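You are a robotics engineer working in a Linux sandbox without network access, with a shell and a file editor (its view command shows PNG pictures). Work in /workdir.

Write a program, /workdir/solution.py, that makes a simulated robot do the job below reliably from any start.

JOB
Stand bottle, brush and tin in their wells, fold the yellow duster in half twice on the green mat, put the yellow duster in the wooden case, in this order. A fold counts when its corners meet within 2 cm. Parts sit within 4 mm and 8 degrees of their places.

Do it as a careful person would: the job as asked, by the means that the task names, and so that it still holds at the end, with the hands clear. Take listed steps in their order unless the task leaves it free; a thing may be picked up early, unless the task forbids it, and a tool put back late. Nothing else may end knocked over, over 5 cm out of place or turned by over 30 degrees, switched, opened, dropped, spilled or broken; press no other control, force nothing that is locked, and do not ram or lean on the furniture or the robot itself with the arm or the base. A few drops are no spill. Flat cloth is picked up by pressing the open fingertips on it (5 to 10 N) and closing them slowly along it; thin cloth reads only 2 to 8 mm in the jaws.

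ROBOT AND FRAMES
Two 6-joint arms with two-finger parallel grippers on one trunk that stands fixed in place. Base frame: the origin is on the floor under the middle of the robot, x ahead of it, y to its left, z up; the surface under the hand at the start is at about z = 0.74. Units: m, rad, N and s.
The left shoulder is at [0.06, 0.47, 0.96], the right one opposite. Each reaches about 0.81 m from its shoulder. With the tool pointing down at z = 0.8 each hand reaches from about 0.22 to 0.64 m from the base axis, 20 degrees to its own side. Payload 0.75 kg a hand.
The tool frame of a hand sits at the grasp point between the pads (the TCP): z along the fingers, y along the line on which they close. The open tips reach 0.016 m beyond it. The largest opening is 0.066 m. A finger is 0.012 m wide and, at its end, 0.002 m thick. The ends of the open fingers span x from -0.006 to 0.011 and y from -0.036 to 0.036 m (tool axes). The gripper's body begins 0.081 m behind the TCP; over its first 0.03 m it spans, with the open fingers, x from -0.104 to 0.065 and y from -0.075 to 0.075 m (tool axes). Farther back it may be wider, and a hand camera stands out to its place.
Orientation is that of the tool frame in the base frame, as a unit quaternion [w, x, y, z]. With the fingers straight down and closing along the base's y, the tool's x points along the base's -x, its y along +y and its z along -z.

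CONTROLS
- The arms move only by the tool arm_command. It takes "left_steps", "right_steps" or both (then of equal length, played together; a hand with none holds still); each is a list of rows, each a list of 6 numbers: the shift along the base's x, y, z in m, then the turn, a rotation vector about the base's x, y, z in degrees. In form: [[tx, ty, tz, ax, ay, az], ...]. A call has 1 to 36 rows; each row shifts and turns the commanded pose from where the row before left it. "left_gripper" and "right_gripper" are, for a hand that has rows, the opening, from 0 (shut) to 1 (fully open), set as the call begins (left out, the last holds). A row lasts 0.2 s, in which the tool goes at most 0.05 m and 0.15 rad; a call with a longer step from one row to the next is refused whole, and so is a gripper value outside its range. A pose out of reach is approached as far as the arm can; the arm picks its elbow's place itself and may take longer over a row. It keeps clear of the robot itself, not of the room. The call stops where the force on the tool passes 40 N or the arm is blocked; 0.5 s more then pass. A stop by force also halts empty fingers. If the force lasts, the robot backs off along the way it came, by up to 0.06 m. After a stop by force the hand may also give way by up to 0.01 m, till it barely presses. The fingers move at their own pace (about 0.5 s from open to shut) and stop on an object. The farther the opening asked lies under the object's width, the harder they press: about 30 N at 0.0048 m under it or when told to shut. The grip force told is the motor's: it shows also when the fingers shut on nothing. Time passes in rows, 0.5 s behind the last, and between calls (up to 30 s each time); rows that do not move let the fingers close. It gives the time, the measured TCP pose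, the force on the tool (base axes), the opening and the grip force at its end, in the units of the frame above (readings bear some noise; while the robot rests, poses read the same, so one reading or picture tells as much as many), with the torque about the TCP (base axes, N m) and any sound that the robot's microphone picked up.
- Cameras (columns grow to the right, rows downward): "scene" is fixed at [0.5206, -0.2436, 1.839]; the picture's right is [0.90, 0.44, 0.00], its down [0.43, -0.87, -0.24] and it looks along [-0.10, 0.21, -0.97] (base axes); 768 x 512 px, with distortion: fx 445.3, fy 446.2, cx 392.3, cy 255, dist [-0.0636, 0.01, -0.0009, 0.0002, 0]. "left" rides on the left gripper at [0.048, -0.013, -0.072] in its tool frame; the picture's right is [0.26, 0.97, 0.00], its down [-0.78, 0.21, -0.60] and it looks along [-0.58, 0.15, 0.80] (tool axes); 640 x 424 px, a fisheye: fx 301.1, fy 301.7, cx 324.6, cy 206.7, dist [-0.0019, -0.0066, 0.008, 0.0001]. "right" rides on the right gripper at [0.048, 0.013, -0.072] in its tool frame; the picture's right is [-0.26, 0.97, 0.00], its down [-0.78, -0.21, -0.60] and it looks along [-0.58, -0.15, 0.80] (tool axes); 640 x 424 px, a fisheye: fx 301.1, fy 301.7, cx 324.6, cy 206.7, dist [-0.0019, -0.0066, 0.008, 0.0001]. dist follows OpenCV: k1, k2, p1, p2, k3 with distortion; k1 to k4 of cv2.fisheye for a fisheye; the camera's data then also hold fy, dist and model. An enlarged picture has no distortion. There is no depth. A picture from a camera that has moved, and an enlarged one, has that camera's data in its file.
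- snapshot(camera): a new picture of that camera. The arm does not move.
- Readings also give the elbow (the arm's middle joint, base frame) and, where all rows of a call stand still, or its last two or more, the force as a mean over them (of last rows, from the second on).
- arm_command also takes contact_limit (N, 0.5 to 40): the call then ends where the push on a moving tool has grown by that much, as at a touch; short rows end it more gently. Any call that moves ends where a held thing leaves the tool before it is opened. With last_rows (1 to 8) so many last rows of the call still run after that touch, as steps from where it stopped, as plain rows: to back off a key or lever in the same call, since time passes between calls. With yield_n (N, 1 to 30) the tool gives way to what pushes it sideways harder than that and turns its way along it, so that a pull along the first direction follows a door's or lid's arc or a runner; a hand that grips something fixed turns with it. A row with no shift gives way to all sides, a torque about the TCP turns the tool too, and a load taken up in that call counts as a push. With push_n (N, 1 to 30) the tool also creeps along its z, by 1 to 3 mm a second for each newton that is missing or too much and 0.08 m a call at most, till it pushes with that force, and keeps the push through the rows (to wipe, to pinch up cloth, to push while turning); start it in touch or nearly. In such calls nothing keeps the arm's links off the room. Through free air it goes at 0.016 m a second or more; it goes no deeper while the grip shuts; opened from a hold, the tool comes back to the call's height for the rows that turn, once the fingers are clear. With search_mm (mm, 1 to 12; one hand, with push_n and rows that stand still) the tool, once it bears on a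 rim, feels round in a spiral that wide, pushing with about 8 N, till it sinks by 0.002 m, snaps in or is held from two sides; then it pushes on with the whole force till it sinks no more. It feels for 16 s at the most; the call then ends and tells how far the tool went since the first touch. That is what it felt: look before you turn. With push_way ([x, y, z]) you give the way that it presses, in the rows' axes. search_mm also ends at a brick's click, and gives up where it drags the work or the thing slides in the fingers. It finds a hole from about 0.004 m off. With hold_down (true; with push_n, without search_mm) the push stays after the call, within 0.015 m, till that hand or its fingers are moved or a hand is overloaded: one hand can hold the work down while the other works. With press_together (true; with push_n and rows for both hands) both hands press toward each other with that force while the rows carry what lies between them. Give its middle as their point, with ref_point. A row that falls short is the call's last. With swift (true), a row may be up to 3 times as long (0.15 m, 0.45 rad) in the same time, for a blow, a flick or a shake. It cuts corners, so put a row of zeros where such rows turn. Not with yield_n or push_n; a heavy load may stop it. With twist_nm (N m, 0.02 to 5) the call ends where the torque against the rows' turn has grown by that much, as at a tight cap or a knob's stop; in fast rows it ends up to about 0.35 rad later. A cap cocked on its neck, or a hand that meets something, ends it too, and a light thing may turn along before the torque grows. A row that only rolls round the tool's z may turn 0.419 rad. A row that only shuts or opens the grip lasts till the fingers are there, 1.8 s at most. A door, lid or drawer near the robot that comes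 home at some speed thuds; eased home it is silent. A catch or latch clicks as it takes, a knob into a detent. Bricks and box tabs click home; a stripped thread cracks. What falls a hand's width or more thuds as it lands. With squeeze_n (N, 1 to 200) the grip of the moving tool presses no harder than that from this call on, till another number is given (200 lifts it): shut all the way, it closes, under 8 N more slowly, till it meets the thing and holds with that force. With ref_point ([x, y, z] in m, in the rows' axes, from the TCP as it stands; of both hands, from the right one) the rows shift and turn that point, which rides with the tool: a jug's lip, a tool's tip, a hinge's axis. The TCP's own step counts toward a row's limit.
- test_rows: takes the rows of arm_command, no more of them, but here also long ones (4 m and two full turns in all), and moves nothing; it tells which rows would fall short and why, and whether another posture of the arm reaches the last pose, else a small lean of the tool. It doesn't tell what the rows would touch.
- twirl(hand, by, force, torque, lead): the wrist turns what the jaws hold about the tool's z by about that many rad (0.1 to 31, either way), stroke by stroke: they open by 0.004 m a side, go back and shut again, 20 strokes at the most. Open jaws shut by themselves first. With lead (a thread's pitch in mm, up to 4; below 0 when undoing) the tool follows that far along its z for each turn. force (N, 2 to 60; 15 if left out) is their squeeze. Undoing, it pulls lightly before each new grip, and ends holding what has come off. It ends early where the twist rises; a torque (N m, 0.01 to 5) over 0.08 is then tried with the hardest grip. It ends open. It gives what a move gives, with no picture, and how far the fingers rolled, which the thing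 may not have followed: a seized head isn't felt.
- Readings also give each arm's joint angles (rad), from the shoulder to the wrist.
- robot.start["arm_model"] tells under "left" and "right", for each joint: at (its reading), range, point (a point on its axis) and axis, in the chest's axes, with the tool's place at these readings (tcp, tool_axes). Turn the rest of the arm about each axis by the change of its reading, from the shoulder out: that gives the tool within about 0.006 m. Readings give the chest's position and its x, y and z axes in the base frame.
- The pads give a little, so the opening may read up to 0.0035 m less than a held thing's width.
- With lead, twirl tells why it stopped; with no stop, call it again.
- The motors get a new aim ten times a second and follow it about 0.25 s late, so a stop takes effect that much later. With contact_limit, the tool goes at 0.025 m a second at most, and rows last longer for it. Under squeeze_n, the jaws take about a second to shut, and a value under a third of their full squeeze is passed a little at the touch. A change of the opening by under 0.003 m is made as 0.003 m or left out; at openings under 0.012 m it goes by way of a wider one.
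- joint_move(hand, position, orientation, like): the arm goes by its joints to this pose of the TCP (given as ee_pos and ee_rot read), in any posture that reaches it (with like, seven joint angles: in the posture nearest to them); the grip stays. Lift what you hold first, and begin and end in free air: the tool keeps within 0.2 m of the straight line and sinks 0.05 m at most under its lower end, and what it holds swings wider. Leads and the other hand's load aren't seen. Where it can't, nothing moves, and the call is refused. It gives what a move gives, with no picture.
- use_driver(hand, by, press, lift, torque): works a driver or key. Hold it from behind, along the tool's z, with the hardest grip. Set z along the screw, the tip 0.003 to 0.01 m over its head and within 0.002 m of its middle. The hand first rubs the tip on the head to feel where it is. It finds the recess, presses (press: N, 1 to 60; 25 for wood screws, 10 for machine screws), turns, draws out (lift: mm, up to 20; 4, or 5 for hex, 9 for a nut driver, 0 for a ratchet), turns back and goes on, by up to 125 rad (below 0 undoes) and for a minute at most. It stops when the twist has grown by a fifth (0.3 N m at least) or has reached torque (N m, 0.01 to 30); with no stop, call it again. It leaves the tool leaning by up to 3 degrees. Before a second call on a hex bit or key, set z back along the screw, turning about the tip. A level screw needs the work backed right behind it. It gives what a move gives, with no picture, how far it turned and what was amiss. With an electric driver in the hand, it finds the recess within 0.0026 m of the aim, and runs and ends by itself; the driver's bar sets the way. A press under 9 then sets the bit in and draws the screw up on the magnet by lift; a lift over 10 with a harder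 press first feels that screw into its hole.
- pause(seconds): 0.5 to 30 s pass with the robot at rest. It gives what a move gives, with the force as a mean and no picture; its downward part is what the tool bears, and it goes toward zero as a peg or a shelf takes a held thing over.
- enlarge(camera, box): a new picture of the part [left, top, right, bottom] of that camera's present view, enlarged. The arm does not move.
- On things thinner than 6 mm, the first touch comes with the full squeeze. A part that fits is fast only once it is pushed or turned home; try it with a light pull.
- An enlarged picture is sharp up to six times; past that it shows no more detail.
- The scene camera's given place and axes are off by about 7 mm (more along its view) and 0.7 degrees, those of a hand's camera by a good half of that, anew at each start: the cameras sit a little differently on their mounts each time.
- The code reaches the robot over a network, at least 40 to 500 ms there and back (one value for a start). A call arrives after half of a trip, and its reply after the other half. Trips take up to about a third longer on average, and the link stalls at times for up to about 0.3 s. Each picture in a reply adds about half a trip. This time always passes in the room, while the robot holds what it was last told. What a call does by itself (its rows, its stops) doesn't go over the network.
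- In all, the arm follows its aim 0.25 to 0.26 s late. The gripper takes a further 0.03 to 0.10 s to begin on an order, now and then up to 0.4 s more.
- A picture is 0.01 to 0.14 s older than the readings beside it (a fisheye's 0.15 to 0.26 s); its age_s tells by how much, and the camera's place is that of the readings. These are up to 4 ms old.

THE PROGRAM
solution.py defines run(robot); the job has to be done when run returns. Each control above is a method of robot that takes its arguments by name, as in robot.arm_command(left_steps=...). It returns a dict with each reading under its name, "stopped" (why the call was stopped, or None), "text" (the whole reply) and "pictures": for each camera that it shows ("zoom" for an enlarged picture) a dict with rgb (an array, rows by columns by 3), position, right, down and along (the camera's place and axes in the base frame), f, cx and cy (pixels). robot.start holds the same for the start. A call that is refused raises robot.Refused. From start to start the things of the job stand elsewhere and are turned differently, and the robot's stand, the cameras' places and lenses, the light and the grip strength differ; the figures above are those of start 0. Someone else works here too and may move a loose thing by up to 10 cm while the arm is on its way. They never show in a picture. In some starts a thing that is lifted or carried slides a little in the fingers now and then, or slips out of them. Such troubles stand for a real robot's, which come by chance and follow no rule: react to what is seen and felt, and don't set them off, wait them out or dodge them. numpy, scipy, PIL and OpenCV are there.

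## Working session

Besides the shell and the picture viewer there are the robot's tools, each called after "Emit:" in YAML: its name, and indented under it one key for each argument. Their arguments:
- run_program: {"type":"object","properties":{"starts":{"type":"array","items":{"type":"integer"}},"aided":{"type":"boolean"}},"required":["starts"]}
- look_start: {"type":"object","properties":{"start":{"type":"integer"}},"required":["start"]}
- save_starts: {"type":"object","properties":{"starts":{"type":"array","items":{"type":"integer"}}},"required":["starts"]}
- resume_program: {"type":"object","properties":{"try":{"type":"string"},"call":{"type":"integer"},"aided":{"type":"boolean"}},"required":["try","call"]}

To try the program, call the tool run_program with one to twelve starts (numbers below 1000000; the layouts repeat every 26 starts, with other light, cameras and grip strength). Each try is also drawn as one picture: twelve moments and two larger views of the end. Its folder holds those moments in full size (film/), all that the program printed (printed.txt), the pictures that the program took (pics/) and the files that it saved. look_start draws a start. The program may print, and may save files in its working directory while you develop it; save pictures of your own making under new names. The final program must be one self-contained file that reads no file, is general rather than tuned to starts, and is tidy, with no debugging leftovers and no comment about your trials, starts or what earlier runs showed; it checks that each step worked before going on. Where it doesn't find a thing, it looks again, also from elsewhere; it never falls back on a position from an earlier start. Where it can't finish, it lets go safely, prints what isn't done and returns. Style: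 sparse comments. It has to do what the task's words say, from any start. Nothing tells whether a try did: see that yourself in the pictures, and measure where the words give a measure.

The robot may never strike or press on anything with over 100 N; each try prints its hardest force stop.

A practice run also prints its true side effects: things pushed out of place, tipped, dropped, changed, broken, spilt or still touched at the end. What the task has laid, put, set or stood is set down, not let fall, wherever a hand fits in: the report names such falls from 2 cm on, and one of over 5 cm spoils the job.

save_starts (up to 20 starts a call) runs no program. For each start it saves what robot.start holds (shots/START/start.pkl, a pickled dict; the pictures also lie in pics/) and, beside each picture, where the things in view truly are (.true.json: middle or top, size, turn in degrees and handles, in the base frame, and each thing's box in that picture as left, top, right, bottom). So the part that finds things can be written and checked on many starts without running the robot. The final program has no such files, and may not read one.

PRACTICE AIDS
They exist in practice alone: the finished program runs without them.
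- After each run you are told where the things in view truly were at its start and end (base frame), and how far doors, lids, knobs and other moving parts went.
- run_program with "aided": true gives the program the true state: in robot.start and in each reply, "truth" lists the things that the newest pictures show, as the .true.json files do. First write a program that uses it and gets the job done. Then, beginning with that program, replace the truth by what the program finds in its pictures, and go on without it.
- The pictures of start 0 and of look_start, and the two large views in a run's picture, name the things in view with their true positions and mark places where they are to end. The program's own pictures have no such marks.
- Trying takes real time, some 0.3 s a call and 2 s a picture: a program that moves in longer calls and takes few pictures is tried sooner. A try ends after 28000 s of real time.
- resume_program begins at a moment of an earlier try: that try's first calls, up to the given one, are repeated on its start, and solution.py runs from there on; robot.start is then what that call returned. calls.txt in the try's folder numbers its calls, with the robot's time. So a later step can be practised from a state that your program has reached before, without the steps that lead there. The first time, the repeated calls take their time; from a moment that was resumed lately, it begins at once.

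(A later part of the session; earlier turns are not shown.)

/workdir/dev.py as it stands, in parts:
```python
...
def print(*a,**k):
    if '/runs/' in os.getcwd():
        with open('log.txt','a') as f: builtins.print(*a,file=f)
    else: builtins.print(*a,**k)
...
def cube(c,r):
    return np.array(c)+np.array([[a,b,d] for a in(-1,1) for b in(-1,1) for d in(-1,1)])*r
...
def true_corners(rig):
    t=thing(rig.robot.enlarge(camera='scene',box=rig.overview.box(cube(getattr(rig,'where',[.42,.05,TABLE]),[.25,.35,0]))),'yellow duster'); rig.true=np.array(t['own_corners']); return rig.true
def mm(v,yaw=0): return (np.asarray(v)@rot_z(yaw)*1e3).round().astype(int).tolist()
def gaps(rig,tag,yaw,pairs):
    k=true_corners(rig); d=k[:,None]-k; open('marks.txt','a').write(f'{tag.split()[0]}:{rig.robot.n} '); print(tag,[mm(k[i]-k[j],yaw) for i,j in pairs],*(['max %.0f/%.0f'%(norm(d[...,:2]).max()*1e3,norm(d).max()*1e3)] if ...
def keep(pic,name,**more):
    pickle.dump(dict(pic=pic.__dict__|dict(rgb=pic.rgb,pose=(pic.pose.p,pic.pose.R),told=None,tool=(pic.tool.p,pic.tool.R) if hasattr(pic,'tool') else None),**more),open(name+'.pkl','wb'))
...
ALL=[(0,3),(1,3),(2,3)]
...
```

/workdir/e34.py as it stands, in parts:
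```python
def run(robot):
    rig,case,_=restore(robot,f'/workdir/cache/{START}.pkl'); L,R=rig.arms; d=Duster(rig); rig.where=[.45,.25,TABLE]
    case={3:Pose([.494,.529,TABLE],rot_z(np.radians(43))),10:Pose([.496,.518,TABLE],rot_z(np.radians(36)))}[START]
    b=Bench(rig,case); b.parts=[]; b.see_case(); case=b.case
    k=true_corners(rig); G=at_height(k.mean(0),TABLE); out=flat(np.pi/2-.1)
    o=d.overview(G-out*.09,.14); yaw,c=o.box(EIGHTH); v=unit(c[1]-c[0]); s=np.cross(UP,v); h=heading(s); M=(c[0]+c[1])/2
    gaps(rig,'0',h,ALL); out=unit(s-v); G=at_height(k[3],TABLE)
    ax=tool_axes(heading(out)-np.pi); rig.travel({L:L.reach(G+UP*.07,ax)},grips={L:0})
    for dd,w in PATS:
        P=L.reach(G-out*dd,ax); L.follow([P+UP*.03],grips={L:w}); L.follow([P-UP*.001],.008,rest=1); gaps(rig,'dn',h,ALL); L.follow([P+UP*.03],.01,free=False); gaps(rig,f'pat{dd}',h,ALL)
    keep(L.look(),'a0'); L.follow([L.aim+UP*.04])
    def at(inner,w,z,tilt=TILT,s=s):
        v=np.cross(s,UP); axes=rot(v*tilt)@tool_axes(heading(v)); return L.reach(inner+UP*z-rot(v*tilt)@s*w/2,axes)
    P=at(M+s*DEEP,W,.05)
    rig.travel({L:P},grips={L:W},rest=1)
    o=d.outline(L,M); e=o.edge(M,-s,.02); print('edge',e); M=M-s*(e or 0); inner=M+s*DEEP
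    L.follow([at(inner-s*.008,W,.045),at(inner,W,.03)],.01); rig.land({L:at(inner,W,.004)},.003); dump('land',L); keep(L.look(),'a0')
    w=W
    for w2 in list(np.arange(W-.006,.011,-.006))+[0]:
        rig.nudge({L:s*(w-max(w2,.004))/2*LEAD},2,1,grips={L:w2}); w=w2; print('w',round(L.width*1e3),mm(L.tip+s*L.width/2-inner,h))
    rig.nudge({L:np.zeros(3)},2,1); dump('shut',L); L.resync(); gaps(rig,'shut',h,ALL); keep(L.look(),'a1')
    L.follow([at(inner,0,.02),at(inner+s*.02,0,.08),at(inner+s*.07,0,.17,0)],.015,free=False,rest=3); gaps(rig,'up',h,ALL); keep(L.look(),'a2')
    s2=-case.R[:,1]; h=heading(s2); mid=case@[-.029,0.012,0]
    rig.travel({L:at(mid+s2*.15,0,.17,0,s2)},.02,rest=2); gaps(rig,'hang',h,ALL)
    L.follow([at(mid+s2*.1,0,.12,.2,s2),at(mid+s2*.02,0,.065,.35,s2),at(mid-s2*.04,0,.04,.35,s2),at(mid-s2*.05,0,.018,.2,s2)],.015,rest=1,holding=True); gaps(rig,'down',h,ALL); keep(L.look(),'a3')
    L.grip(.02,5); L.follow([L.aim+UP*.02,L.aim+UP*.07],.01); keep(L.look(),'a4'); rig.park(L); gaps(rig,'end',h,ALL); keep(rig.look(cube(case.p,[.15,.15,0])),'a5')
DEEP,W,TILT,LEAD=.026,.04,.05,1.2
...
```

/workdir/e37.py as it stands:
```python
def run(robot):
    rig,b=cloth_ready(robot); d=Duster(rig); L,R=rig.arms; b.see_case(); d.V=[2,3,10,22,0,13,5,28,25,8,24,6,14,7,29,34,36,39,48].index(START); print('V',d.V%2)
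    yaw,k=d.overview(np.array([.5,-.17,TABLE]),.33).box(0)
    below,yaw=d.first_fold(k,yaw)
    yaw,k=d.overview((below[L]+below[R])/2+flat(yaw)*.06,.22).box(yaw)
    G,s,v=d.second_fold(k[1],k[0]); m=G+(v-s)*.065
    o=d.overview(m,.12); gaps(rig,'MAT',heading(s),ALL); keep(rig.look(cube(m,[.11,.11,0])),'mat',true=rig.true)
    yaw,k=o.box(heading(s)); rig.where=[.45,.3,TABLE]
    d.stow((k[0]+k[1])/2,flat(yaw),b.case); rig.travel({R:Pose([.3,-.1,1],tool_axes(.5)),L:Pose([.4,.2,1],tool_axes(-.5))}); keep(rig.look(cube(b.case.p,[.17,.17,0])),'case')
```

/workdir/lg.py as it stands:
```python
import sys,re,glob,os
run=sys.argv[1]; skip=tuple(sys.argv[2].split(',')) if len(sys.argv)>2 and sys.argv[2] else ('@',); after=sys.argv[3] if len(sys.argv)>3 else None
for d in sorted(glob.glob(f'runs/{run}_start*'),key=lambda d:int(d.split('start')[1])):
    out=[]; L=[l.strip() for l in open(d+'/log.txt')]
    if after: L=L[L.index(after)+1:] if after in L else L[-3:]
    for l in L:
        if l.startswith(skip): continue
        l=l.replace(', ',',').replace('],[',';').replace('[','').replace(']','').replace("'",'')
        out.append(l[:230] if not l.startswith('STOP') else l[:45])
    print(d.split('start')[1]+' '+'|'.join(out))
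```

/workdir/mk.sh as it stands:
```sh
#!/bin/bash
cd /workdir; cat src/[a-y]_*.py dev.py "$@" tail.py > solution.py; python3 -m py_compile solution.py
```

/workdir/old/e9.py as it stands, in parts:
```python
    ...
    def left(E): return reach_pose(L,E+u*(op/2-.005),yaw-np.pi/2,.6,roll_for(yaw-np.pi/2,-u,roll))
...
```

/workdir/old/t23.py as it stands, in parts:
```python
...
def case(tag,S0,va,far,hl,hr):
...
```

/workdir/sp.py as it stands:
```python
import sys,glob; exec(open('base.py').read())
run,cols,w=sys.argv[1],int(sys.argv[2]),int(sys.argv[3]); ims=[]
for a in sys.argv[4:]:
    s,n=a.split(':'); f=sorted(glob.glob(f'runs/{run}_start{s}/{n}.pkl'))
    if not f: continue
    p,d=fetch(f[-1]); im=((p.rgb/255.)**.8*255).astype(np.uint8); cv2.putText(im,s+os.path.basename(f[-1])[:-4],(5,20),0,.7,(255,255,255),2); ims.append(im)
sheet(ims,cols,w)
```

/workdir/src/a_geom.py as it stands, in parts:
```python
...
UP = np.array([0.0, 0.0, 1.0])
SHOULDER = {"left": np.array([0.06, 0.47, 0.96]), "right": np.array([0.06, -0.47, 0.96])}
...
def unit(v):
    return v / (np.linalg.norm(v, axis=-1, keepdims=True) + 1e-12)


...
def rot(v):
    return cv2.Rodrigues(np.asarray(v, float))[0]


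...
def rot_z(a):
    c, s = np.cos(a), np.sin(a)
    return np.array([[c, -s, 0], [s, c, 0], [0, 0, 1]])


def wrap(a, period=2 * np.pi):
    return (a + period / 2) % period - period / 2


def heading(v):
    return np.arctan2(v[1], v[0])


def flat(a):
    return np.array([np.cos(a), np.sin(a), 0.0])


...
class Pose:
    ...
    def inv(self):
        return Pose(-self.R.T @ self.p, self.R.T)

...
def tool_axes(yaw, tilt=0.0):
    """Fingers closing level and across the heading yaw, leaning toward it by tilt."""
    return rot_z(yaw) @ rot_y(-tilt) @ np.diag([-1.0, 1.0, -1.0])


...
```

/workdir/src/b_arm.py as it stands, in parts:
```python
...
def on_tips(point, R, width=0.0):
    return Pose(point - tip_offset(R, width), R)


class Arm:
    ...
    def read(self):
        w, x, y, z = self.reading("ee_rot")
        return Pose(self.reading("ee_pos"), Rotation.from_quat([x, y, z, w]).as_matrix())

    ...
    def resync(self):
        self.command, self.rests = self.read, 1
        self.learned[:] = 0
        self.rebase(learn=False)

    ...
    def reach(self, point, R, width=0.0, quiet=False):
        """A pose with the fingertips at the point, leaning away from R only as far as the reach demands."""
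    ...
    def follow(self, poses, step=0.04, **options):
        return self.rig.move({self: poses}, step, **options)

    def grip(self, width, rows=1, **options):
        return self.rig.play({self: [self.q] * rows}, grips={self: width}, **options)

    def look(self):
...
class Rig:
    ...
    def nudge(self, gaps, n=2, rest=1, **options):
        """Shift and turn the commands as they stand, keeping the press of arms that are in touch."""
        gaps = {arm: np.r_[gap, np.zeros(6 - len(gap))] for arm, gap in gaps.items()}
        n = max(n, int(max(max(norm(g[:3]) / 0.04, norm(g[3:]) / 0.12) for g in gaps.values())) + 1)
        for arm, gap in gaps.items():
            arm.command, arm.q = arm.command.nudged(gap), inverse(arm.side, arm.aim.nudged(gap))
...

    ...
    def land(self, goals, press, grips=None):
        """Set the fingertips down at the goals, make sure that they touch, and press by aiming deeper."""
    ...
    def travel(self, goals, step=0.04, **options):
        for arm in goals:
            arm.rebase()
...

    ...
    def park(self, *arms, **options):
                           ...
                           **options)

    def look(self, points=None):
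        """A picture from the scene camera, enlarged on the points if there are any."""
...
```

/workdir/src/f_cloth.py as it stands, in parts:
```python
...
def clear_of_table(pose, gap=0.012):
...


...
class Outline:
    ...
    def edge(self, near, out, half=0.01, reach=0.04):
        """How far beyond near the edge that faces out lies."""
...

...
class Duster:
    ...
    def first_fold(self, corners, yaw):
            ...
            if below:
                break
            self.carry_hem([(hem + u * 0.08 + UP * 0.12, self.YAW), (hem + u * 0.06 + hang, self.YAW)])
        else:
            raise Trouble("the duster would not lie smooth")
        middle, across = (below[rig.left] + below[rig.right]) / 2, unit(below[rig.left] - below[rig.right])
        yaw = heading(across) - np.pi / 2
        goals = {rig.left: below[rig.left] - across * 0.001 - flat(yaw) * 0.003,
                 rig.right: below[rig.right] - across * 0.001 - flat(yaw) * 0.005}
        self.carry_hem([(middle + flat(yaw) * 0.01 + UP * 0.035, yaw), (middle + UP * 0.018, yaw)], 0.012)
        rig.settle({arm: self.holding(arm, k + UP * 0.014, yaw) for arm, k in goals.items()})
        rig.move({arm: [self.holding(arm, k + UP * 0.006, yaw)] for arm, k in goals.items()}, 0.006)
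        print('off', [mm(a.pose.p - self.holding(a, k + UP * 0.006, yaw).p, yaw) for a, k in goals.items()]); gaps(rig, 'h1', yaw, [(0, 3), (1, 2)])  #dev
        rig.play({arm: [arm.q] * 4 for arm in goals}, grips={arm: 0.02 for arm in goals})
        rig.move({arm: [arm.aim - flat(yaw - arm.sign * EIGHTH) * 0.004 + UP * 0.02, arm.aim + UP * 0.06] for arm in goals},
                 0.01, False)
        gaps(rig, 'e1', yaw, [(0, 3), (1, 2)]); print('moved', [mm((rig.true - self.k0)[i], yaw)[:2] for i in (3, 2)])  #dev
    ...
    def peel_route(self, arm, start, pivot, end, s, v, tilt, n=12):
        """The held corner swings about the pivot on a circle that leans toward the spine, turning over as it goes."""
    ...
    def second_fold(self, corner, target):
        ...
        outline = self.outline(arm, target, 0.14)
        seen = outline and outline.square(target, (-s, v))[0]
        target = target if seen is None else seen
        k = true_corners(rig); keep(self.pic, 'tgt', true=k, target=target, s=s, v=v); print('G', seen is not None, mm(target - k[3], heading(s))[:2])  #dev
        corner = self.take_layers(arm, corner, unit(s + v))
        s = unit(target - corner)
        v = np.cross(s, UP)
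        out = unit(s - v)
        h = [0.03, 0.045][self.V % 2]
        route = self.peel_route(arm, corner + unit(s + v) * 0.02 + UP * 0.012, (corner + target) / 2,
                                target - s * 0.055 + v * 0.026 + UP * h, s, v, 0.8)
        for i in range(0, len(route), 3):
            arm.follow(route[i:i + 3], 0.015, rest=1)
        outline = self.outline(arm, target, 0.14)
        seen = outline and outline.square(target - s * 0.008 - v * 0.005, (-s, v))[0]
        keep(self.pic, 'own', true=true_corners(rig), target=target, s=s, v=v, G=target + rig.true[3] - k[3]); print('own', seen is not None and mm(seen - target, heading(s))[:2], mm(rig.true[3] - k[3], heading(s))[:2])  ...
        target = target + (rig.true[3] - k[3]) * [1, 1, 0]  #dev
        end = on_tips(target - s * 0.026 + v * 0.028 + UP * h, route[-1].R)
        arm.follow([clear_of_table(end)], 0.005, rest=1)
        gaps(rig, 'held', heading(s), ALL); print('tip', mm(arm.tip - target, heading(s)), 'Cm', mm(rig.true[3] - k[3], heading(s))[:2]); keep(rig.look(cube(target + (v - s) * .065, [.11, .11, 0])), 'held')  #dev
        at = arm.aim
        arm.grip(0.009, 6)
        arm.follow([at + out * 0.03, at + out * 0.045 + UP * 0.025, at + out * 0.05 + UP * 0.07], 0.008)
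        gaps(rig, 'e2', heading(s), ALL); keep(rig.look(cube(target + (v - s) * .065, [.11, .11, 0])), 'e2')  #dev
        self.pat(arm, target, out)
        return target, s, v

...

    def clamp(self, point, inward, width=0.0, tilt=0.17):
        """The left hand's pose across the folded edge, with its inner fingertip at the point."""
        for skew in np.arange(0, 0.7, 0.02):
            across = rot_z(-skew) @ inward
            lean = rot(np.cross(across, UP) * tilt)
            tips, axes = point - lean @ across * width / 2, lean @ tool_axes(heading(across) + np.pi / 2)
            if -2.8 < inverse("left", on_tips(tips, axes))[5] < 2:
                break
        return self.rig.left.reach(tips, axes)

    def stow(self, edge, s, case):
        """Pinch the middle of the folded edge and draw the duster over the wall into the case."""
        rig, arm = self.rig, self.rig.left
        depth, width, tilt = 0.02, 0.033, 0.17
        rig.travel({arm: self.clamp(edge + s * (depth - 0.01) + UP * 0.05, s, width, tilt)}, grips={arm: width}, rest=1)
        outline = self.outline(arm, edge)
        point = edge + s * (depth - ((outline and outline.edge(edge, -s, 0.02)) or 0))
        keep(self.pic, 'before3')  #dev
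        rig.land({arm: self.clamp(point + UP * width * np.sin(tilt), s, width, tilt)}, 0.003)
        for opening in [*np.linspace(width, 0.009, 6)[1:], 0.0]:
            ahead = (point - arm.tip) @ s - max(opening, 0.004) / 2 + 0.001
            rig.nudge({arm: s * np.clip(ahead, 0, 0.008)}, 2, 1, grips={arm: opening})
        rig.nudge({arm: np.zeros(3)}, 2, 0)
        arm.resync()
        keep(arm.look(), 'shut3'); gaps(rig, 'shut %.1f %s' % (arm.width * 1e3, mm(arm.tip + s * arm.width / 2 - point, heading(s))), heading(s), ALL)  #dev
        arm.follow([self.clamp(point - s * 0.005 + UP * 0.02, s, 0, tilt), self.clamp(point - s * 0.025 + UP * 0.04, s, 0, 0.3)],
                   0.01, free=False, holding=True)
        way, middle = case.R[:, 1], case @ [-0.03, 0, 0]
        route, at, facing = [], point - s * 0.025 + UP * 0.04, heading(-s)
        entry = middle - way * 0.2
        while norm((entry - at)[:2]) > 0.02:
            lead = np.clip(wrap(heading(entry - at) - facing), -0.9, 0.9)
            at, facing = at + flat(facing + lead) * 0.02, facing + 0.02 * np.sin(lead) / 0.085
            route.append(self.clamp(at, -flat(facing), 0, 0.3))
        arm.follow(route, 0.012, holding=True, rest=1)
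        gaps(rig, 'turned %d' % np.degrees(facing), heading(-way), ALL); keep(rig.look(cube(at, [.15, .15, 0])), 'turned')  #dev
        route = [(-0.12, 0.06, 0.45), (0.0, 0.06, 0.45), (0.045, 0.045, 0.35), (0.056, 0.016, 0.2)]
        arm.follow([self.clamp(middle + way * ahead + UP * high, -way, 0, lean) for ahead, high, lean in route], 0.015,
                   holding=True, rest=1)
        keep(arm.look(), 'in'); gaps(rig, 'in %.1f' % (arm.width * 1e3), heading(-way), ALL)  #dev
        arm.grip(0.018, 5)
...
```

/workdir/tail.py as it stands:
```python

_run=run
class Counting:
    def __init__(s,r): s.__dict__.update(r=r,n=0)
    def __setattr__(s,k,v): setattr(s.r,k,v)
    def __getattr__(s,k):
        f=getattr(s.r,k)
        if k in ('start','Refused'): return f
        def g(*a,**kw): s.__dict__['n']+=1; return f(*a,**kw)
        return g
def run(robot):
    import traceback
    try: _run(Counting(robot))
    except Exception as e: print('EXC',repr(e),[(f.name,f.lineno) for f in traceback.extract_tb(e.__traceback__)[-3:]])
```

View /workdir/v/a.png

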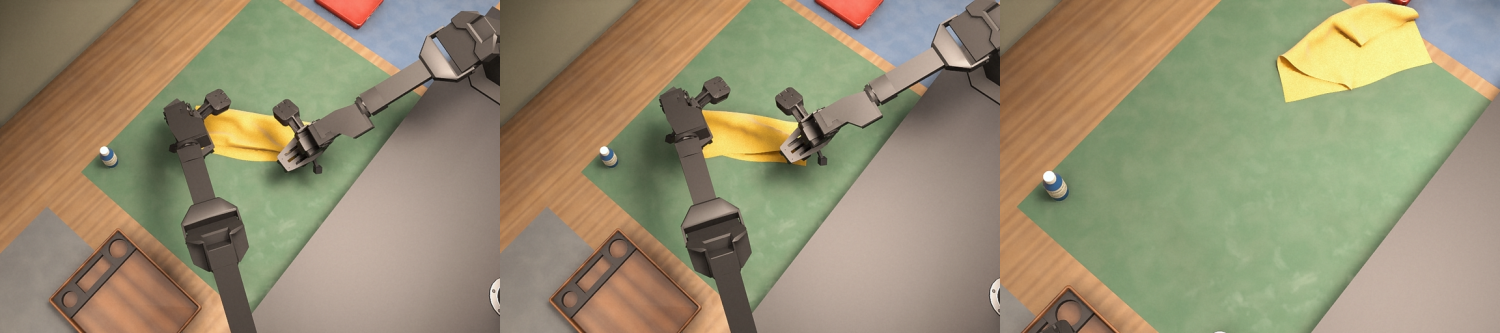

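```bash
cd /workdir && cp src/f_cloth.py old/f_cloth_079.py && python3 - <<'E'
import re
s=open('src/f_cloth.py').read()
a=s.index("        h = [0.03, 0.045][self.V % 2]"); b=s.index("        gaps(rig, 'e2', heading(s), ALL)")
s=s[:a]+'''        h = 0.03
        route = self.peel_route(arm, corner + unit(s + v) * 0.02 + UP * 0.012, (corner + target) / 2,
                                target - s * 0.055 + v * 0.034 + UP * h, s, v, 0.8)
        log = [mm(rig.true[3] - k[3], heading(s))[:2]]  #dev
        for i in range(0, len(route), 2):
            arm.follow(route[i:i + 2], 0.015, rest=1)
            log.append(mm(true_corners(rig)[3] - k[3], heading(s))[:2]); i > 3 and (keep(arm.look(), f'own{i}', true=rig.true, target=target, s=s, v=v, G=target + rig.true[3] - k[3]), keep(rig.look(cube(target + (v - s) * .05, [.11, .11, 0])), f'top{i}', true=rig.true))  #dev
        print('bottom', log)  #dev
        target = target + (rig.true[3] - k[3]) * [1, 1, 0]  #dev
        end = on_tips(target - s * 0.026 + v * 0.034 + UP * h, route[-1].R)
        arm.follow([clear_of_table(end)], 0.005, rest=1)
        gaps(rig, 'held', heading(s), ALL); print('tip', mm(arm.tip - target, heading(s)), 'Cm', mm(rig.true[3] - k[3], heading(s))[:2]); keep(rig.look(cube(target + (v - s) * .065, [.11, .11, 0])), 'held')  #dev
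        at = arm.aim
        arm.grip([0.012, 0.016, 0.024][self.V % 3], 6)
        gaps(rig, 'open', heading(s), ALL)  #dev
        arm.follow([at + out * 0.03, at + out * 0.045 + UP * 0.025, at + out * 0.05 + UP * 0.07], 0.008)
'''+s[b:]
a=s.index("    def clamp(")
s=s[:a]+'''    def clamp(self, point, inward, width=0.0, tilt=0.17):
        """The left hand's pose across the folded edge, with its inner fingertip at the point."""
        across = rot_z(-self.skew) @ inward
        lean = rot(np.cross(across, UP) * tilt)
        return self.rig.left.reach(point - lean @ across * width / 2, lean @ tool_axes(heading(across) + np.pi / 2))

    def stow(self, edge, s, case):
        """Pinch the middle of the folded edge and draw the duster over the wall into the case."""
        rig, arm = self.rig, self.rig.left
        depth, width, tilt = 0.02, 0.033, 0.17
        self.skew = max(0, wrap(heading(s) - heading(edge - SHOULDER["left"])) + np.pi / 2 - 2.88)
        rig.travel({arm: self.clamp(edge + s * (depth - 0.01) + UP * 0.05, s, width, tilt)}, grips={arm: width}, rest=1)
        outline = self.outline(arm, edge)
        point = edge + s * (depth - ((outline and outline.edge(edge, -s, 0.02)) or 0))
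        keep(self.pic, 'before3')  #dev
        rig.land({arm: self.clamp(point + UP * width * np.sin(tilt), s, width, tilt)}, 0.003)
        for opening in [*np.linspace(width, 0.009, 6)[1:], 0.0]:
            ahead = (point - arm.tip) @ s - max(opening, 0.004) / 2 + 0.001
            rig.nudge({arm: s * np.clip(ahead, 0, 0.008)}, 2, 1, grips={arm: opening})
        rig.nudge({arm: np.zeros(3)}, 2, 0)
        arm.resync()
        keep(arm.look(), 'shut3'); gaps(rig, 'shut %.2f %.2f %.1f' % (self.skew, arm.q[5], arm.width * 1e3), heading(s), ALL)  #dev
        arm.follow([self.clamp(point - s * 0.005 + UP * 0.02, s, 0, tilt), self.clamp(point - s * 0.025 + UP * 0.04, s, 0, 0.3)],
                   0.01, free=False, holding=True)
        way, middle = case.R[:, 1], case @ [-0.03, 0, 0]
        route, at, facing = [], point - s * 0.025, heading(-s)
        profile = np.array([(-0.18, 0.04, 0.3), (-0.12, 0.06, 0.45), (0.0, 0.06, 0.45), (0.045, 0.045, 0.35), (0.056, 0.016, 0.2)])
        while (at - middle) @ way < 0.04:
            lead = np.clip(wrap(heading(middle + way * ((at - middle) @ way + 0.09) - at) - facing, 2 * np.pi), -0.9, 0.9)
            at, facing = at + flat(facing + lead) * 0.01, facing + 0.01 * np.sin(lead) / 0.085
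            high, lean = (np.interp((at - middle) @ way, profile[:, 0], profile[:, i]) for i in (1, 2))
            route.append(self.clamp(at + UP * high, -flat(facing), 0, lean))
            if (at - middle) @ way > -0.16 and not hasattr(self, 'f'): self.f = len(route), facing  #dev
        arm.follow(route[:self.f[0]], 0.012, holding=True, rest=1); route = route[self.f[0]:]  #dev
        gaps(rig, 'turned %d' % np.degrees(self.f[1]), heading(-way), ALL); keep(rig.look(cube(arm.tip, [.15, .15, 0])), 'turned')  #dev
        arm.follow(route + [self.clamp(middle + way * 0.056 + UP * 0.016, -way, 0, 0.2)], 0.012, holding=True, rest=1)
        keep(arm.look(), 'in')  #dev
        arm.grip(0.018, 5)
        arm.follow([arm.aim + UP * 0.02, arm.aim + UP * 0.09], 0.01)
        gaps(rig, 'CASE', heading(-way), ALL); print(mm(case.inv() @ rig.true[3])[:2])  #dev
'''
s=s.replace("rig.right: below[rig.right] - across * 0.001 - flat(yaw) * 0.005}","rig.right: below[rig.right] - across * 0.006 - flat(yaw) * 0.005}")
open('src/f_cloth.py','w').write(s)
s=open('e37.py').read()
s=s.replace("print('V',d.V%2)","print('V',d.V%3)").replace("[2,3,10,22,0,13,5,28,25,8,24,6,14,7,29,34,36,39,48]","[2,3,10,22,0,13,5,28,7,29,36,39,48,16,25,8,24,6,14,34]").replace("rig.travel({R:Pose([.3,-.1,1],tool_axes(.5)),L:Pose([.4,.2,1],tool_axes(-.5))})","rig.park(L)")
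open('e37.py','w').write(s)
E
./mk.sh e37.py
```

```text
(no output)
```

Emit:
run_program:
  starts: [2,3,10,22,0,13,5,28,7]
  aided: true

```text
start 2: the program ran to its end; ended at 178 s after 133 calls; force stops 1, the hardest at 40 N; side effects: rc cloth is still touched; picture: runs/081_start2/film.png
truly, at the start (base frame, m): fluid bottle middle [0.62, 0.411, 0.782], turned -1.0 degrees; record brush middle [0.516, 0.405, 0.759], turned -2.0 degrees; putty tin middle [0.314, 0.382, 0.757], turned -145.0 degrees; yellow duster middle [0.555, -0.097, 0.74], its own corners [[0.384, 0.004, 0.741], [0.474, -0.271, 0.741], [0.717, -0.196, 0.741], [0.627, 0.078, 0.743]], 100% lying open; green mat top [0.435, 0.07, 0.74], turned 90.0 degrees; wooden case top [0.496, 0.21, 0.745], turned -90.0 degrees
truly, at the end (base frame, m): fluid bottle middle [0.621, 0.436, 0.782], turned -38.0 degrees; record brush middle [0.422, 0.642, 0.759], turned 0.0 degrees; putty tin middle [0.246, 0.418, 0.757], turned -34.0 degrees; yellow duster middle [0.371, 0.344, 0.752], its own corners [[0.447, 0.369, 0.741], [0.45, 0.37, 0.746], [0.439, 0.382, 0.747], [0.433, 0.368, 0.74]], 20% lying open; green mat top [0.435, 0.07, 0.74], turned 90.0 degrees; wooden case top [0.367, 0.522, 0.745], turned -90.0 degrees; wooden case middle [0.396, 0.522, 0.755], turned -90.0 degrees; switch spacer middle [0.475, -0.568, 0.807], turned -90.0 degrees; switch spacer middle [0.475, -0.568, 0.783], turned -90.0 degrees; green wafer middle [0.475, -0.6, 0.795], turned -90.0 degrees; switch spacer middle [0.475, -0.632, 0.807], turned -90.0 degrees; selector base middle [0.475, -0.6, 0.8], turned -90.0 degrees; scrap tray middle [0.49, -0.4, 0.752], turned -90.0 degrees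; new wafer middle [0.45, -0.795, 0.765], turned -90.0 degrees; burnt wafer middle [0.61, -0.61, 0.743], turned -98.0 degrees; scale plate middle [0.545, -0.795, 0.764], turned -90.0 degrees

start 3: the program ran to its end; ended at 199 s after 137 calls; force stops 1, the hardest at 40 N; side effects: rc case is still touched; picture: runs/081_start3/film.png
truly, at the start (base frame, m): fluid bottle middle [0.598, 0.371, 0.782], turned 158.0 degrees; record brush middle [0.685, 0.352, 0.759], turned 141.0 degrees; putty tin middle [0.308, 0.308, 0.757], turned 151.0 degrees; yellow duster middle [0.498, -0.175, 0.74], its own corners [[0.372, -0.02, 0.741], [0.362, -0.309, 0.741], [0.615, -0.323, 0.741], [0.625, -0.035, 0.743]], 100% lying open; green mat top [0.435, 0.02, 0.74], turned 90.0 degrees; wooden case top [0.496, 0.16, 0.745], turned -90.0 degrees
truly, at the end (base frame, m): fluid bottle middle [0.585, 0.497, 0.782], turned 39.0 degrees; record brush middle [0.685, 0.352, 0.759], turned 141.0 degrees; putty tin middle [0.274, 0.35, 0.757], turned -158.0 degrees; yellow duster middle [0.351, 0.313, 0.745], its own corners [[0.447, 0.342, 0.742], [0.422, 0.36, 0.748], [0.411, 0.366, 0.747], [0.44, 0.335, 0.741]], 28% lying open; green mat top [0.435, 0.02, 0.74], turned 90.0 degrees; wooden case top [0.368, 0.524, 0.745], turned -91.0 degrees; wooden case middle [0.397, 0.523, 0.755], turned -91.0 degrees; switch spacer middle [0.475, -0.618, 0.807], turned -90.0 degrees; switch spacer middle [0.475, -0.618, 0.783], turned -90.0 degrees; green wafer middle [0.475, -0.65, 0.795], turned -90.0 degrees; switch spacer middle [0.475, -0.682, 0.807], turned -90.0 degrees; scrap tray middle [0.49, -0.45, 0.752], turned -90.0 degrees; selector base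 middle [0.475, -0.65, 0.8], turned -90.0 degrees; burnt wafer middle [0.61, -0.66, 0.743], turned -98.0 degrees; new wafer middle [0.45, -0.845, 0.765], turned -90.0 degrees

start 10: the program ran to its end; ended at 196 s after 131 calls; force stops 0; side effects: rc case is still touched; picture: runs/081_start10/film.png
truly, at the start (base frame, m): fluid bottle middle [0.644, 0.43, 0.782], turned 54.0 degrees; record brush middle [0.479, 0.422, 0.759], turned 15.0 degrees; putty tin middle [0.575, 0.385, 0.757], turned -39.0 degrees; yellow duster middle [0.55, -0.104, 0.74], its own corners [[0.44, 0.063, 0.741], [0.401, -0.224, 0.741], [0.651, -0.264, 0.741], [0.691, 0.022, 0.743]], 100% lying open; green mat top [0.435, 0.07, 0.74], turned 90.0 degrees; wooden case top [0.496, 0.21, 0.745], turned -90.0 degrees; wooden case middle [0.525, 0.21, 0.755], turned -90.0 degrees
truly, at the end (base frame, m): fluid bottle middle [0.644, 0.43, 0.782], turned 54.0 degrees; record brush middle [0.405, 0.649, 0.759], turned -21.0 degrees; putty tin middle [0.536, 0.635, 0.757], turned 163.0 degrees; yellow duster middle [0.352, 0.292, 0.746], its own corners [[0.451, 0.31, 0.742], [0.442, 0.299, 0.755], [0.418, 0.325, 0.753], [0.437, 0.307, 0.741]], 28% lying open; green mat top [0.435, 0.07, 0.74], turned 90.0 degrees; wooden case top [0.373, 0.516, 0.745], turned -92.0 degrees; wooden case middle [0.402, 0.515, 0.755], turned -92.0 degrees; switch spacer middle [0.475, -0.568, 0.807], turned -90.0 degrees; switch spacer middle [0.475, -0.568, 0.783], turned -90.0 degrees; green wafer middle [0.475, -0.6, 0.795], turned -90.0 degrees; switch spacer middle [0.475, -0.632, 0.807], turned -90.0 degrees; selector base middle [0.475, -0.6, 0.8], turned -90.0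 degrees; scrap tray middle [0.49, -0.4, 0.752], turned -90.0 degrees; new wafer middle [0.45, -0.795, 0.765], turned -90.0 degrees; burnt wafer middle [0.61, -0.61, 0.743], turned -98.0 degrees; scale plate middle [0.545, -0.795, 0.764], turned -90.0 degrees

start 22: the program ran to its end; ended at 186 s after 134 calls; force stops 1, the hardest at 40 N; side effects: none; picture: runs/081_start22/film.png
truly, at the start (base frame, m): fluid bottle middle [0.701, 0.239, 0.782], turned -169.0 degrees; record brush middle [0.372, 0.361, 0.759], turned 133.0 degrees; putty tin middle [0.455, 0.34, 0.757], turned 44.0 degrees; yellow duster middle [0.549, -0.145, 0.74], its own corners [[0.435, 0.018, 0.741], [0.403, -0.27, 0.741], [0.655, -0.303, 0.741], [0.686, -0.015, 0.743]], 100% lying open; green mat top [0.435, 0.02, 0.74], turned 90.0 degrees; wooden case top [0.496, 0.16, 0.745], turned -90.0 degrees; wooden case middle [0.525, 0.16, 0.755], turned -90.0 degrees
truly, at the end (base frame, m): fluid bottle middle [0.701, 0.239, 0.782], turned -169.0 degrees; record brush middle [0.256, 0.593, 0.759], turned -102.0 degrees; putty tin middle [0.369, 0.667, 0.757], turned 8.0 degrees; yellow duster middle [0.367, 0.334, 0.745], its own corners [[0.438, 0.382, 0.742], [0.439, 0.384, 0.746], [0.442, 0.39, 0.747], [0.442, 0.381, 0.741]], 28% lying open; green mat top [0.435, 0.02, 0.74], turned 90.0 degrees; wooden case top [0.377, 0.518, 0.745], turned -91.0 degrees; wooden case middle [0.406, 0.518, 0.755], turned -91.0 degrees; green wafer middle [0.475, -0.65, 0.795], turned -90.0 degrees; switch spacer middle [0.475, -0.682, 0.807], turned -90.0 degrees; scrap tray middle [0.49, -0.45, 0.752], turned -90.0 degrees; selector base middle [0.475, -0.65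, 0.8], turned -90.0 degrees; new wafer middle [0.45, -0.845, 0.765], turned -90.0 degrees

start 0: the program ran to its end; ended at 224 s after 132 calls; force stops 1, the hardest at 40 N; side effects: none; picture: runs/081_start0/film.png
truly, at the start (base frame, m): fluid bottle middle [0.514, 0.292, 0.782], turned -84.0 degrees; record brush middle [0.303, 0.301, 0.759], turned 68.0 degrees; putty tin middle [0.591, 0.306, 0.757], turned -131.0 degrees; yellow duster middle [0.525, -0.204, 0.74], its own corners [[0.407, -0.043, 0.741], [0.382, -0.331, 0.741], [0.634, -0.359, 0.741], [0.659, -0.071, 0.743]], 100% lying open; green mat top [0.435, -0.03, 0.74], turned 90.0 degrees; wooden case top [0.496, 0.11, 0.745], turned -90.0 degrees; wooden case middle [0.525, 0.11, 0.755], turned -90.0 degrees
truly, at the end (base frame, m): fluid bottle middle [0.466, 0.648, 0.782], turned 40.0 degrees; record brush middle [0.247, 0.343, 0.759], turned 98.0 degrees; putty tin middle [0.565, 0.543, 0.757], turned 81.0 degrees; yellow duster middle [0.358, 0.289, 0.745], its own corners [[0.437, 0.344, 0.746], [0.423, 0.318, 0.763], [0.429, 0.319, 0.754], [0.432, 0.337, 0.741]], 26% lying open; green mat top [0.435, -0.03, 0.74], turned 90.0 degrees; wooden case top [0.354, 0.529, 0.745], turned -91.0 degrees; switch spacer middle [0.475, -0.668, 0.807], turned -90.0 degrees; scrap tray middle [0.49, -0.5, 0.752], turned -90.0 degrees; switch spacer middle [0.475, -0.668, 0.783], turned -90.0 degrees; green wafer middle [0.475, -0.7, 0.795], turned -90.0 degrees; wooden case middle [0.383, 0.528, 0.755], turned -91.0 degrees; switch spacer middle [0.475, -0.732, 0.807], turned -90.0 degrees; selector base middle [0.475, -0.7, 0.8], turned -90.0 degrees

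start 13: the program ran to its end; ended at 236 s after 133 calls; force stops 1, the hardest at 40 N; side effects: rc case is still touched; picture: runs/081_start13/film.png
truly, at the start (base frame, m): fluid bottle middle [0.661, 0.303, 0.782], turned -94.0 degrees; record brush middle [0.467, 0.367, 0.759], turned -27.0 degrees; putty tin middle [0.346, 0.286, 0.757], turned -169.0 degrees; yellow duster middle [0.499, -0.167, 0.74], its own corners [[0.367, -0.018, 0.741], [0.369, -0.307, 0.741], [0.622, -0.31, 0.741], [0.62, -0.021, 0.743]], 100% lying open; green mat top [0.435, 0.02, 0.74], turned 90.0 degrees; wooden case top [0.496, 0.16, 0.745], turned -90.0 degrees; wooden case middle [0.525, 0.16, 0.755], turned -90.0 degrees
truly, at the end (base frame, m): fluid bottle middle [0.661, 0.303, 0.782], turned -94.0 degrees; record brush middle [0.383, 0.66, 0.759], turned -22.0 degrees; putty tin middle [0.28, 0.339, 0.757], turned -57.0 degrees; yellow duster middle [0.359, 0.325, 0.745], its own corners [[0.425, 0.385, 0.741], [0.423, 0.383, 0.748], [0.422, 0.389, 0.75], [0.421, 0.384, 0.741]], 26% lying open; green mat top [0.435, 0.02, 0.74], turned 90.0 degrees; wooden case top [0.372, 0.516, 0.745], turned -92.0 degrees; wooden case middle [0.401, 0.516, 0.755], turned -92.0 degrees; switch spacer middle [0.475, -0.618, 0.807], turned -90.0 degrees; switch spacer middle [0.475, -0.618, 0.783], turned -90.0 degrees; green wafer middle [0.475, -0.65, 0.795], turned -90.0 degrees; switch spacer middle [0.475, -0.682, 0.807], turned -90.0 degrees; scrap tray middle [0.49, -0.45, 0.752], turned -90.0 degrees; selector base middle [0.475, -0.65, 0.8], turned -90.0 degrees; burnt wafer middle [0.61, -0.66, 0.743], turned -98.0 degrees; new wafer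 middle [0.45, -0.845, 0.765], turned -90.0 degrees

start 5: the program ran to its end; ended at 234 s after 133 calls; force stops 0; side effects: none; picture: runs/081_start5/film.png
truly, at the start (base frame, m): fluid bottle middle [0.699, 0.239, 0.782], turned 128.0 degrees; record brush middle [0.219, 0.2, 0.759], turned -72.0 degrees; putty tin middle [0.565, 0.284, 0.757], turned -22.0 degrees; yellow duster middle [0.568, -0.205, 0.74], its own corners [[0.402, -0.096, 0.741], [0.479, -0.374, 0.741], [0.725, -0.312, 0.741], [0.648, -0.034, 0.743]], 100% lying open; green mat top [0.435, -0.03, 0.74], turned 90.0 degrees; wooden case top [0.496, 0.11, 0.745], turned -90.0 degrees; wooden case middle [0.525, 0.11, 0.755], turned -90.0 degrees
truly, at the end (base frame, m): fluid bottle middle [0.699, 0.239, 0.782], turned 128.0 degrees; record brush middle [0.2, 0.285, 0.759], turned -87.0 degrees; yellow duster middle [0.352, 0.232, 0.745], its own corners [[0.43, 0.275, 0.745], [0.427, 0.283, 0.746], [0.419, 0.284, 0.746], [0.433, 0.267, 0.741]], 27% lying open; green mat top [0.435, -0.03, 0.74], turned 90.0 degrees; scrap tray middle [0.49, -0.5, 0.752], turned -90.0 degrees; green wafer middle [0.475, -0.7, 0.795], turned -90.0 degrees; switch spacer middle [0.475, -0.732, 0.807], turned -90.0 degrees; selector base middle [0.475, -0.7, 0.8], turned -90.0 degrees; wooden case middle [0.402, 0.52, 0.755], turned -91.0 degrees

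start 28: the program ran to its end; ended at 203 s after 151 calls; force stops 1, the hardest at 40 N; side effects: none; picture: runs/081_start28/film.png
truly, at the start (base frame, m): fluid bottle middle [0.62, 0.411, 0.782], turned -1.0 degrees; record brush middle [0.516, 0.405, 0.759], turned -2.0 degrees; putty tin middle [0.314, 0.382, 0.757], turned -145.0 degrees; yellow duster middle [0.555, -0.097, 0.74], its own corners [[0.384, 0.004, 0.741], [0.474, -0.27, 0.741], [0.717, -0.196, 0.741], [0.627, 0.078, 0.743]], 100% lying open; green mat top [0.435, 0.07, 0.74], turned 90.0 degrees; wooden case top [0.496, 0.21, 0.745], turned -90.0 degrees; wooden case middle [0.525, 0.21, 0.755], turned -90.0 degrees
truly, at the end (base frame, m): fluid bottle middle [0.619, 0.443, 0.782], turned -39.0 degrees; record brush middle [0.418, 0.642, 0.759], turned 1.0 degrees; putty tin middle [0.248, 0.418, 0.757], turned -35.0 degrees; yellow duster middle [0.347, 0.32, 0.745], its own corners [[0.415, 0.382, 0.741], [0.419, 0.378, 0.746], [0.413, 0.379, 0.747], [0.397, 0.356, 0.74]], 26% lying open; green mat top [0.435, 0.07, 0.74], turned 90.0 degrees; wooden case top [0.368, 0.521, 0.745], turned -89.0 degrees; wooden case middle [0.397, 0.522, 0.755], turned -89.0 degrees; switch spacer middle [0.475, -0.568, 0.807], turned -90.0 degrees; switch spacer middle [0.475, -0.568, 0.783], turned -90.0 degrees; green wafer middle [0.475, -0.6, 0.795], turned -90.0 degrees; switch spacer middle [0.475, -0.632, 0.807], turned -90.0 degrees; selector base middle [0.475, -0.6, 0.8], turned -90.0 degrees; scrap tray middle [0.49, -0.4, 0.752], turned -90.0 degrees; new wafer middle [0.45, -0.795, 0.765], turned -90.0 degrees; burnt wafer middle [0.61, -0.61, 0.743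], turned -98.0 degrees; scale plate middle [0.545, -0.795, 0.764], turned -90.0 degrees

start 7: the program ran to its end; ended at 117 s after 73 calls; force stops 1, the hardest at 40 N; side effects: rc cloth is still touched; picture: runs/081_start7/film.png
truly, at the start (base frame, m): fluid bottle middle [0.598, 0.258, 0.782], turned -57.0 degrees; record brush middle [0.428, 0.308, 0.759], turned -35.0 degrees; putty tin middle [0.57, 0.319, 0.757], turned -83.0 degrees; yellow duster middle [0.516, -0.206, 0.74], its own corners [[0.422, -0.03, 0.741], [0.356, -0.311, 0.741], [0.602, -0.375, 0.741], [0.668, -0.093, 0.743]], 100% lying open; green mat top [0.435, -0.03, 0.74], turned 90.0 degrees; wooden case top [0.496, 0.11, 0.745], turned -90.0 degrees; wooden case middle [0.525, 0.11, 0.755], turned -90.0 degrees
truly, at the end (base frame, m): fluid bottle middle [0.582, 0.495, 0.782], turned 86.0 degrees; yellow duster middle [0.448, 0.034, 0.893], its own corners [[0.537, 0.131, 1.008], [0.341, -0.015, 0.997], [0.317, -0.005, 0.778], [0.572, 0.114, 0.796]], 21% lying open; green mat top [0.435, -0.03, 0.74], turned 90.0 degrees
```

```bash
cd /workdir && python3 lg.py 081 wall,case,at,off,moved,land,astride,scoop,G,STOP,below,own,tip,h1,stair,dep,up2
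```

```text
0 V 1|e1 -1,-8,14;1,5,2|bottom -6,3;-6,3;-6,3;-6,3;-6,3;-6,3;-6,3|held -1,5,10;-28,-36,41;-22,-30,43 max 49/61|open -2,5,11;-3,-21,26;-9,-23,17 max 28/34|e2 -2,5,11;-3,-21,26;-9,-23,17 max 28/34|MAT 0,7,4;-8,-23,21;-4,-20,12 max 31/35|out of reach left 0.45  0.049 0.743 0.11402168915630428|shut 0.02 2.89 8.6 3,6,4;-5,-23,22;0,-21,11 max 30/35|out of reach left 0.46  0.054 0.76  0.10961137385745723|turned -266 -8,3,4;22,2,22;19,5,11 max 30/35|CASE -7,5,5;19,-9,22;18,-3,13 max 30/34|40,-178
2 V 0|e1 1,0,4;1,11,4|bottom -14,7;-14,7;-14,7;-14,7;-14,7;-14,7;-14,7|held 6,6,2;-28,-35,43;-23,-32,51 max 53/68|open 6,5,3;-26,-34,44;-24,-37,52 max 51/71|e2 6,5,2;5,-1,20;-3,-2,30 max 11/30|MAT 5,6,1;5,8,7;-1,9,8 max 9/12|shut 0.05 2.93 1.9 8,5,0;7,8,6;-1,8,7 max 10/12|out of reach left 0.469 0.05  0.76  0.11281780684219989|turned -266 -9,9,1;-10,7,6;-9,-7,7 max 16/17|CASE -2,13,1;-3,12,8;-15,-4,8 max 21/23|32,-152
3 V 1|e1 -1,-4,5;4,3,3|bottom -15,7;-15,7;-15,7;-15,7;-15,7;-15,7;-15,7|held 5,4,3;-30,-35,45;-24,-30,48 max 52/67|open 5,4,2;-31,-31,40;-19,-27,44 max 50/63|e2 5,5,3;-7,2,14;-5,-9,17 max 17/22|MAT 5,5,1;-5,5,7;-5,-2,5 max 12/13|out of reach left 0.446 0.047 0.743 0.10963273140228402|shut 0.09 2.94 5.9 5,5,1;-12,6,8;-10,-1,6 max 17/18|out of reach left 0.457 0.052 0.76  0.10626287751492186|turned -267 -7,6,2;-5,-18,5;-3,-23,6 max 29/29|CASE -7,7,1;-25,-22,6;-29,-33,7 max 45/46|45,-182
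5 V 0|e1 0,-9,13;-4,6,5|bottom -14,7;-14,7;-14,7;-14,7;-14,7;-14,7;-14,7|held -3,2,12;-30,-34,44;-26,-32,49 max 45/64|open -3,2,12;-25,-30,44;-21,-32,49 max 39/62|e2 -3,2,12;-4,-4,38;-9,-4,38 max 9/39|MAT -1,6,3;3,14,7;-2,11,8 max 14/16|shut 0.21 2.93 3.1 0,5,3;4,12,5;0,10,6 max 13/14|turned -270 -5,1,3;-12,-3,5;-10,-4,6 max 12/13|CASE -8,-3,4;-16,-6,5;-17,-14,5 max 22/23|36,-252
7 V 2|EXC Trouble(the duster would not lie smooth) (run,1793),(run,1775),(first_fold,1232)
10 V 2|e1 -6,-6,7;2,5,4|bottom -4,1;-4,1;-4,1;-4,1;-4,1;-4,1;-4,1|held 3,10,6;-26,-32,42;-26,-32,46 max 51/65|open 4,9,5;1,-10,22;-13,-21,16 max 35/37|e2 4,9,5;1,-10,22;-13,-21,16 max 35/37|MAT 4,9,2;2,-5,15;-12,-17,10 max 31/32|out of reach left 0.442 0.039 0.743 0.11712813670470151|shut 0.11 2.90 1.6 5,10,2;2,-4,14;-21,-4,11 max 30/31|out of reach left 0.452 0.043 0.76  0.11375190302853144|turned -268 -11,3,2;3,5,13;10,-23,12 max 33/35|CASE -2,14,1;9,5,14;-18,-21,12 max 38/40|40,-211
13 V 2|e1 6,-4,1;15,4,5|bottom -12,6;-12,6;-12,6;-12,6;-12,6;-12,6;-12,6|held 2,-4,1;-25,-29,41;-26,-31,47 max 40/62|open 1,-4,0;-1,-7,12;-2,-4,15 max 7/16|e2 1,-4,0;-1,-7,12;-2,-4,15 max 7/16|MAT 2,-2,0;-1,-5,8;-1,-2,10 max 5/10|out of reach left 0.44  0.043 0.743 0.11255338542511018|shut 0.10 2.96 3.2 2,-2,0;0,-5,7;0,0,10 max 5/10|out of reach left 0.451 0.047 0.76  0.10396966344641873|turned -269 0,4,0;3,2,7;-1,0,10 max 4/11|CASE -1,4,0;1,2,7;-5,-3,10 max 8/13|23,-137
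22 V 0|e1 2,-3,7;12,10,2|bottom -15,8;-15,8;-15,8;-15,8;-15,8;-15,8;-15,8|held 3,2,4;-24,-30,36;-24,-33,46 max 44/61|open 3,2,1;6,-1,20;-23,-36,51 max 46/68|e2 3,2,1;7,5,11;7,13,15 max 15/21|MAT 4,1,0;7,8,4;10,13,5 max 16/17|shut 0.05 2.95 2.9 4,1,0;6,6,3;3,14,4 max 15/15|turned -267 -2,4,1;-5,4,4;-12,2,5 max 12/13|CASE -1,-4,1;-3,-3,5;-9,0,6 max 9/11|42,-138
28 V 1|e1 -22,4,8;6,-1,4|bottom -15,7;-15,7;-15,7;-15,7;-15,7;-15,7;-15,7|held 12,26,6;-9,-20,47;-1,-14,49 max 51/66|open 12,26,5;-5,-18,44;2,-16,43 max 48/62|e2 12,26,2;25,21,16;19,16,16 max 33/36|MAT 12,26,1;25,23,2;22,20,4 max 34/34|shut 0.01 2.93 3.4 14,27,1;26,23,2;23,20,4 max 34/34|turned -267 -29,9,1;-27,15,3;-24,13,5 max 31/31|CASE -26,18,1;-23,21,6;-23,15,7 max 32/32|-6,-166
```

```bash
cd /workdir && tr -d ' ' < runs/081_start7/log.txt | tr '\n' '|' | cut -c1-700; echo; tr -d ' ' < runs/081_start28/log.txt | tr '\n' '|' | cut -c1-900; python3 sp.py 081 4 400 13:turned 13:in 13:case 0:mat 10:mat 0:e2 7:belowl 7:belowr
```

```text
wall0.79[2,1,-1][-20,102]|case0.91[-3,-1]-0.7|V2|astride0.000.30|astride0.000.14|land['0.4>0.3F6','0.2>-0.8F12']|land['-0.8>-0.9F23']|STOProw1(righthand):theforceonthetoolpasseditslimitat40N(thereading|scoop['0:2.0','-1:10.0']|astride0.000.14|land['-0.0>-0.8F15']|scoop['-1:2.0']|at[[26,3],[22,5]]|below0.0280-622017[[6,1],[6,-1]]|below0.0280-612317[[5,1],[6,-1]]|below0.0280-622218[[6,1],[6,-1]]|below0.0280-612416[[6,2],[5,0]]|EXCTrouble('thedusterwouldnotliesmooth')[('run',1793),('run',1775),('first_fold',1232)]|

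wall0.79[0,0,-1][-36,102]|case0.82[3,1]0.1|V1|astride0.000.14|astride0.000.14|land['0.6>0.5F14','-1.6>-2.3F13']|scoop['1:4.3','-2:1.9']|at[[26,-2],[22,2]]|below0.0280-5917-15[[-11,9],[-2,0]]|below0.0280-584-12[[-11,9],[-3,-1]]|below0.0280-683-11[[-13,6],[-2,-2]]|off[[-1,2,-1],[0,0,0]]|h1[[-13,1,8],[7,1,12]]|e1[[-22,4,8],[6,-1,4]]|moved[[1,-3],[-5,-2]]|GTrue[20,10]|stair[-1,-6,4]|astride0.000.43|land['3.0>1.5F9']|land['1.5>1.4F17']|STOProw1(lefthand):theforceonthetoolpasseditslimitat40N(thereadings|scoop['2:2.1']|dep[22,1]|up20.00[[1,1,-9]]|bottom[[-15,7],[-15,7],[-15,7],[-15,7],[-15,7],[-15,7],[-15,7]]|held[[12,26,6],[-9,-20,47],[-1,-14,49]]max51/66|tip[-26,-33,31]Cm[-15,7]|open[[12,26,5],[-5,-18,44],[2,-16,43]]max48/62|e2[[12,26,2],[25,21,16],[19,16,16]]max33/36|MAT[[12,26,1],[25,23,2],[22,20,4]]max34/34|land['1.4>1.4F9']|shut0.012.933.4[[14,27,1],[26,23,2],[23,20,4]]max34/34|turned-267
```

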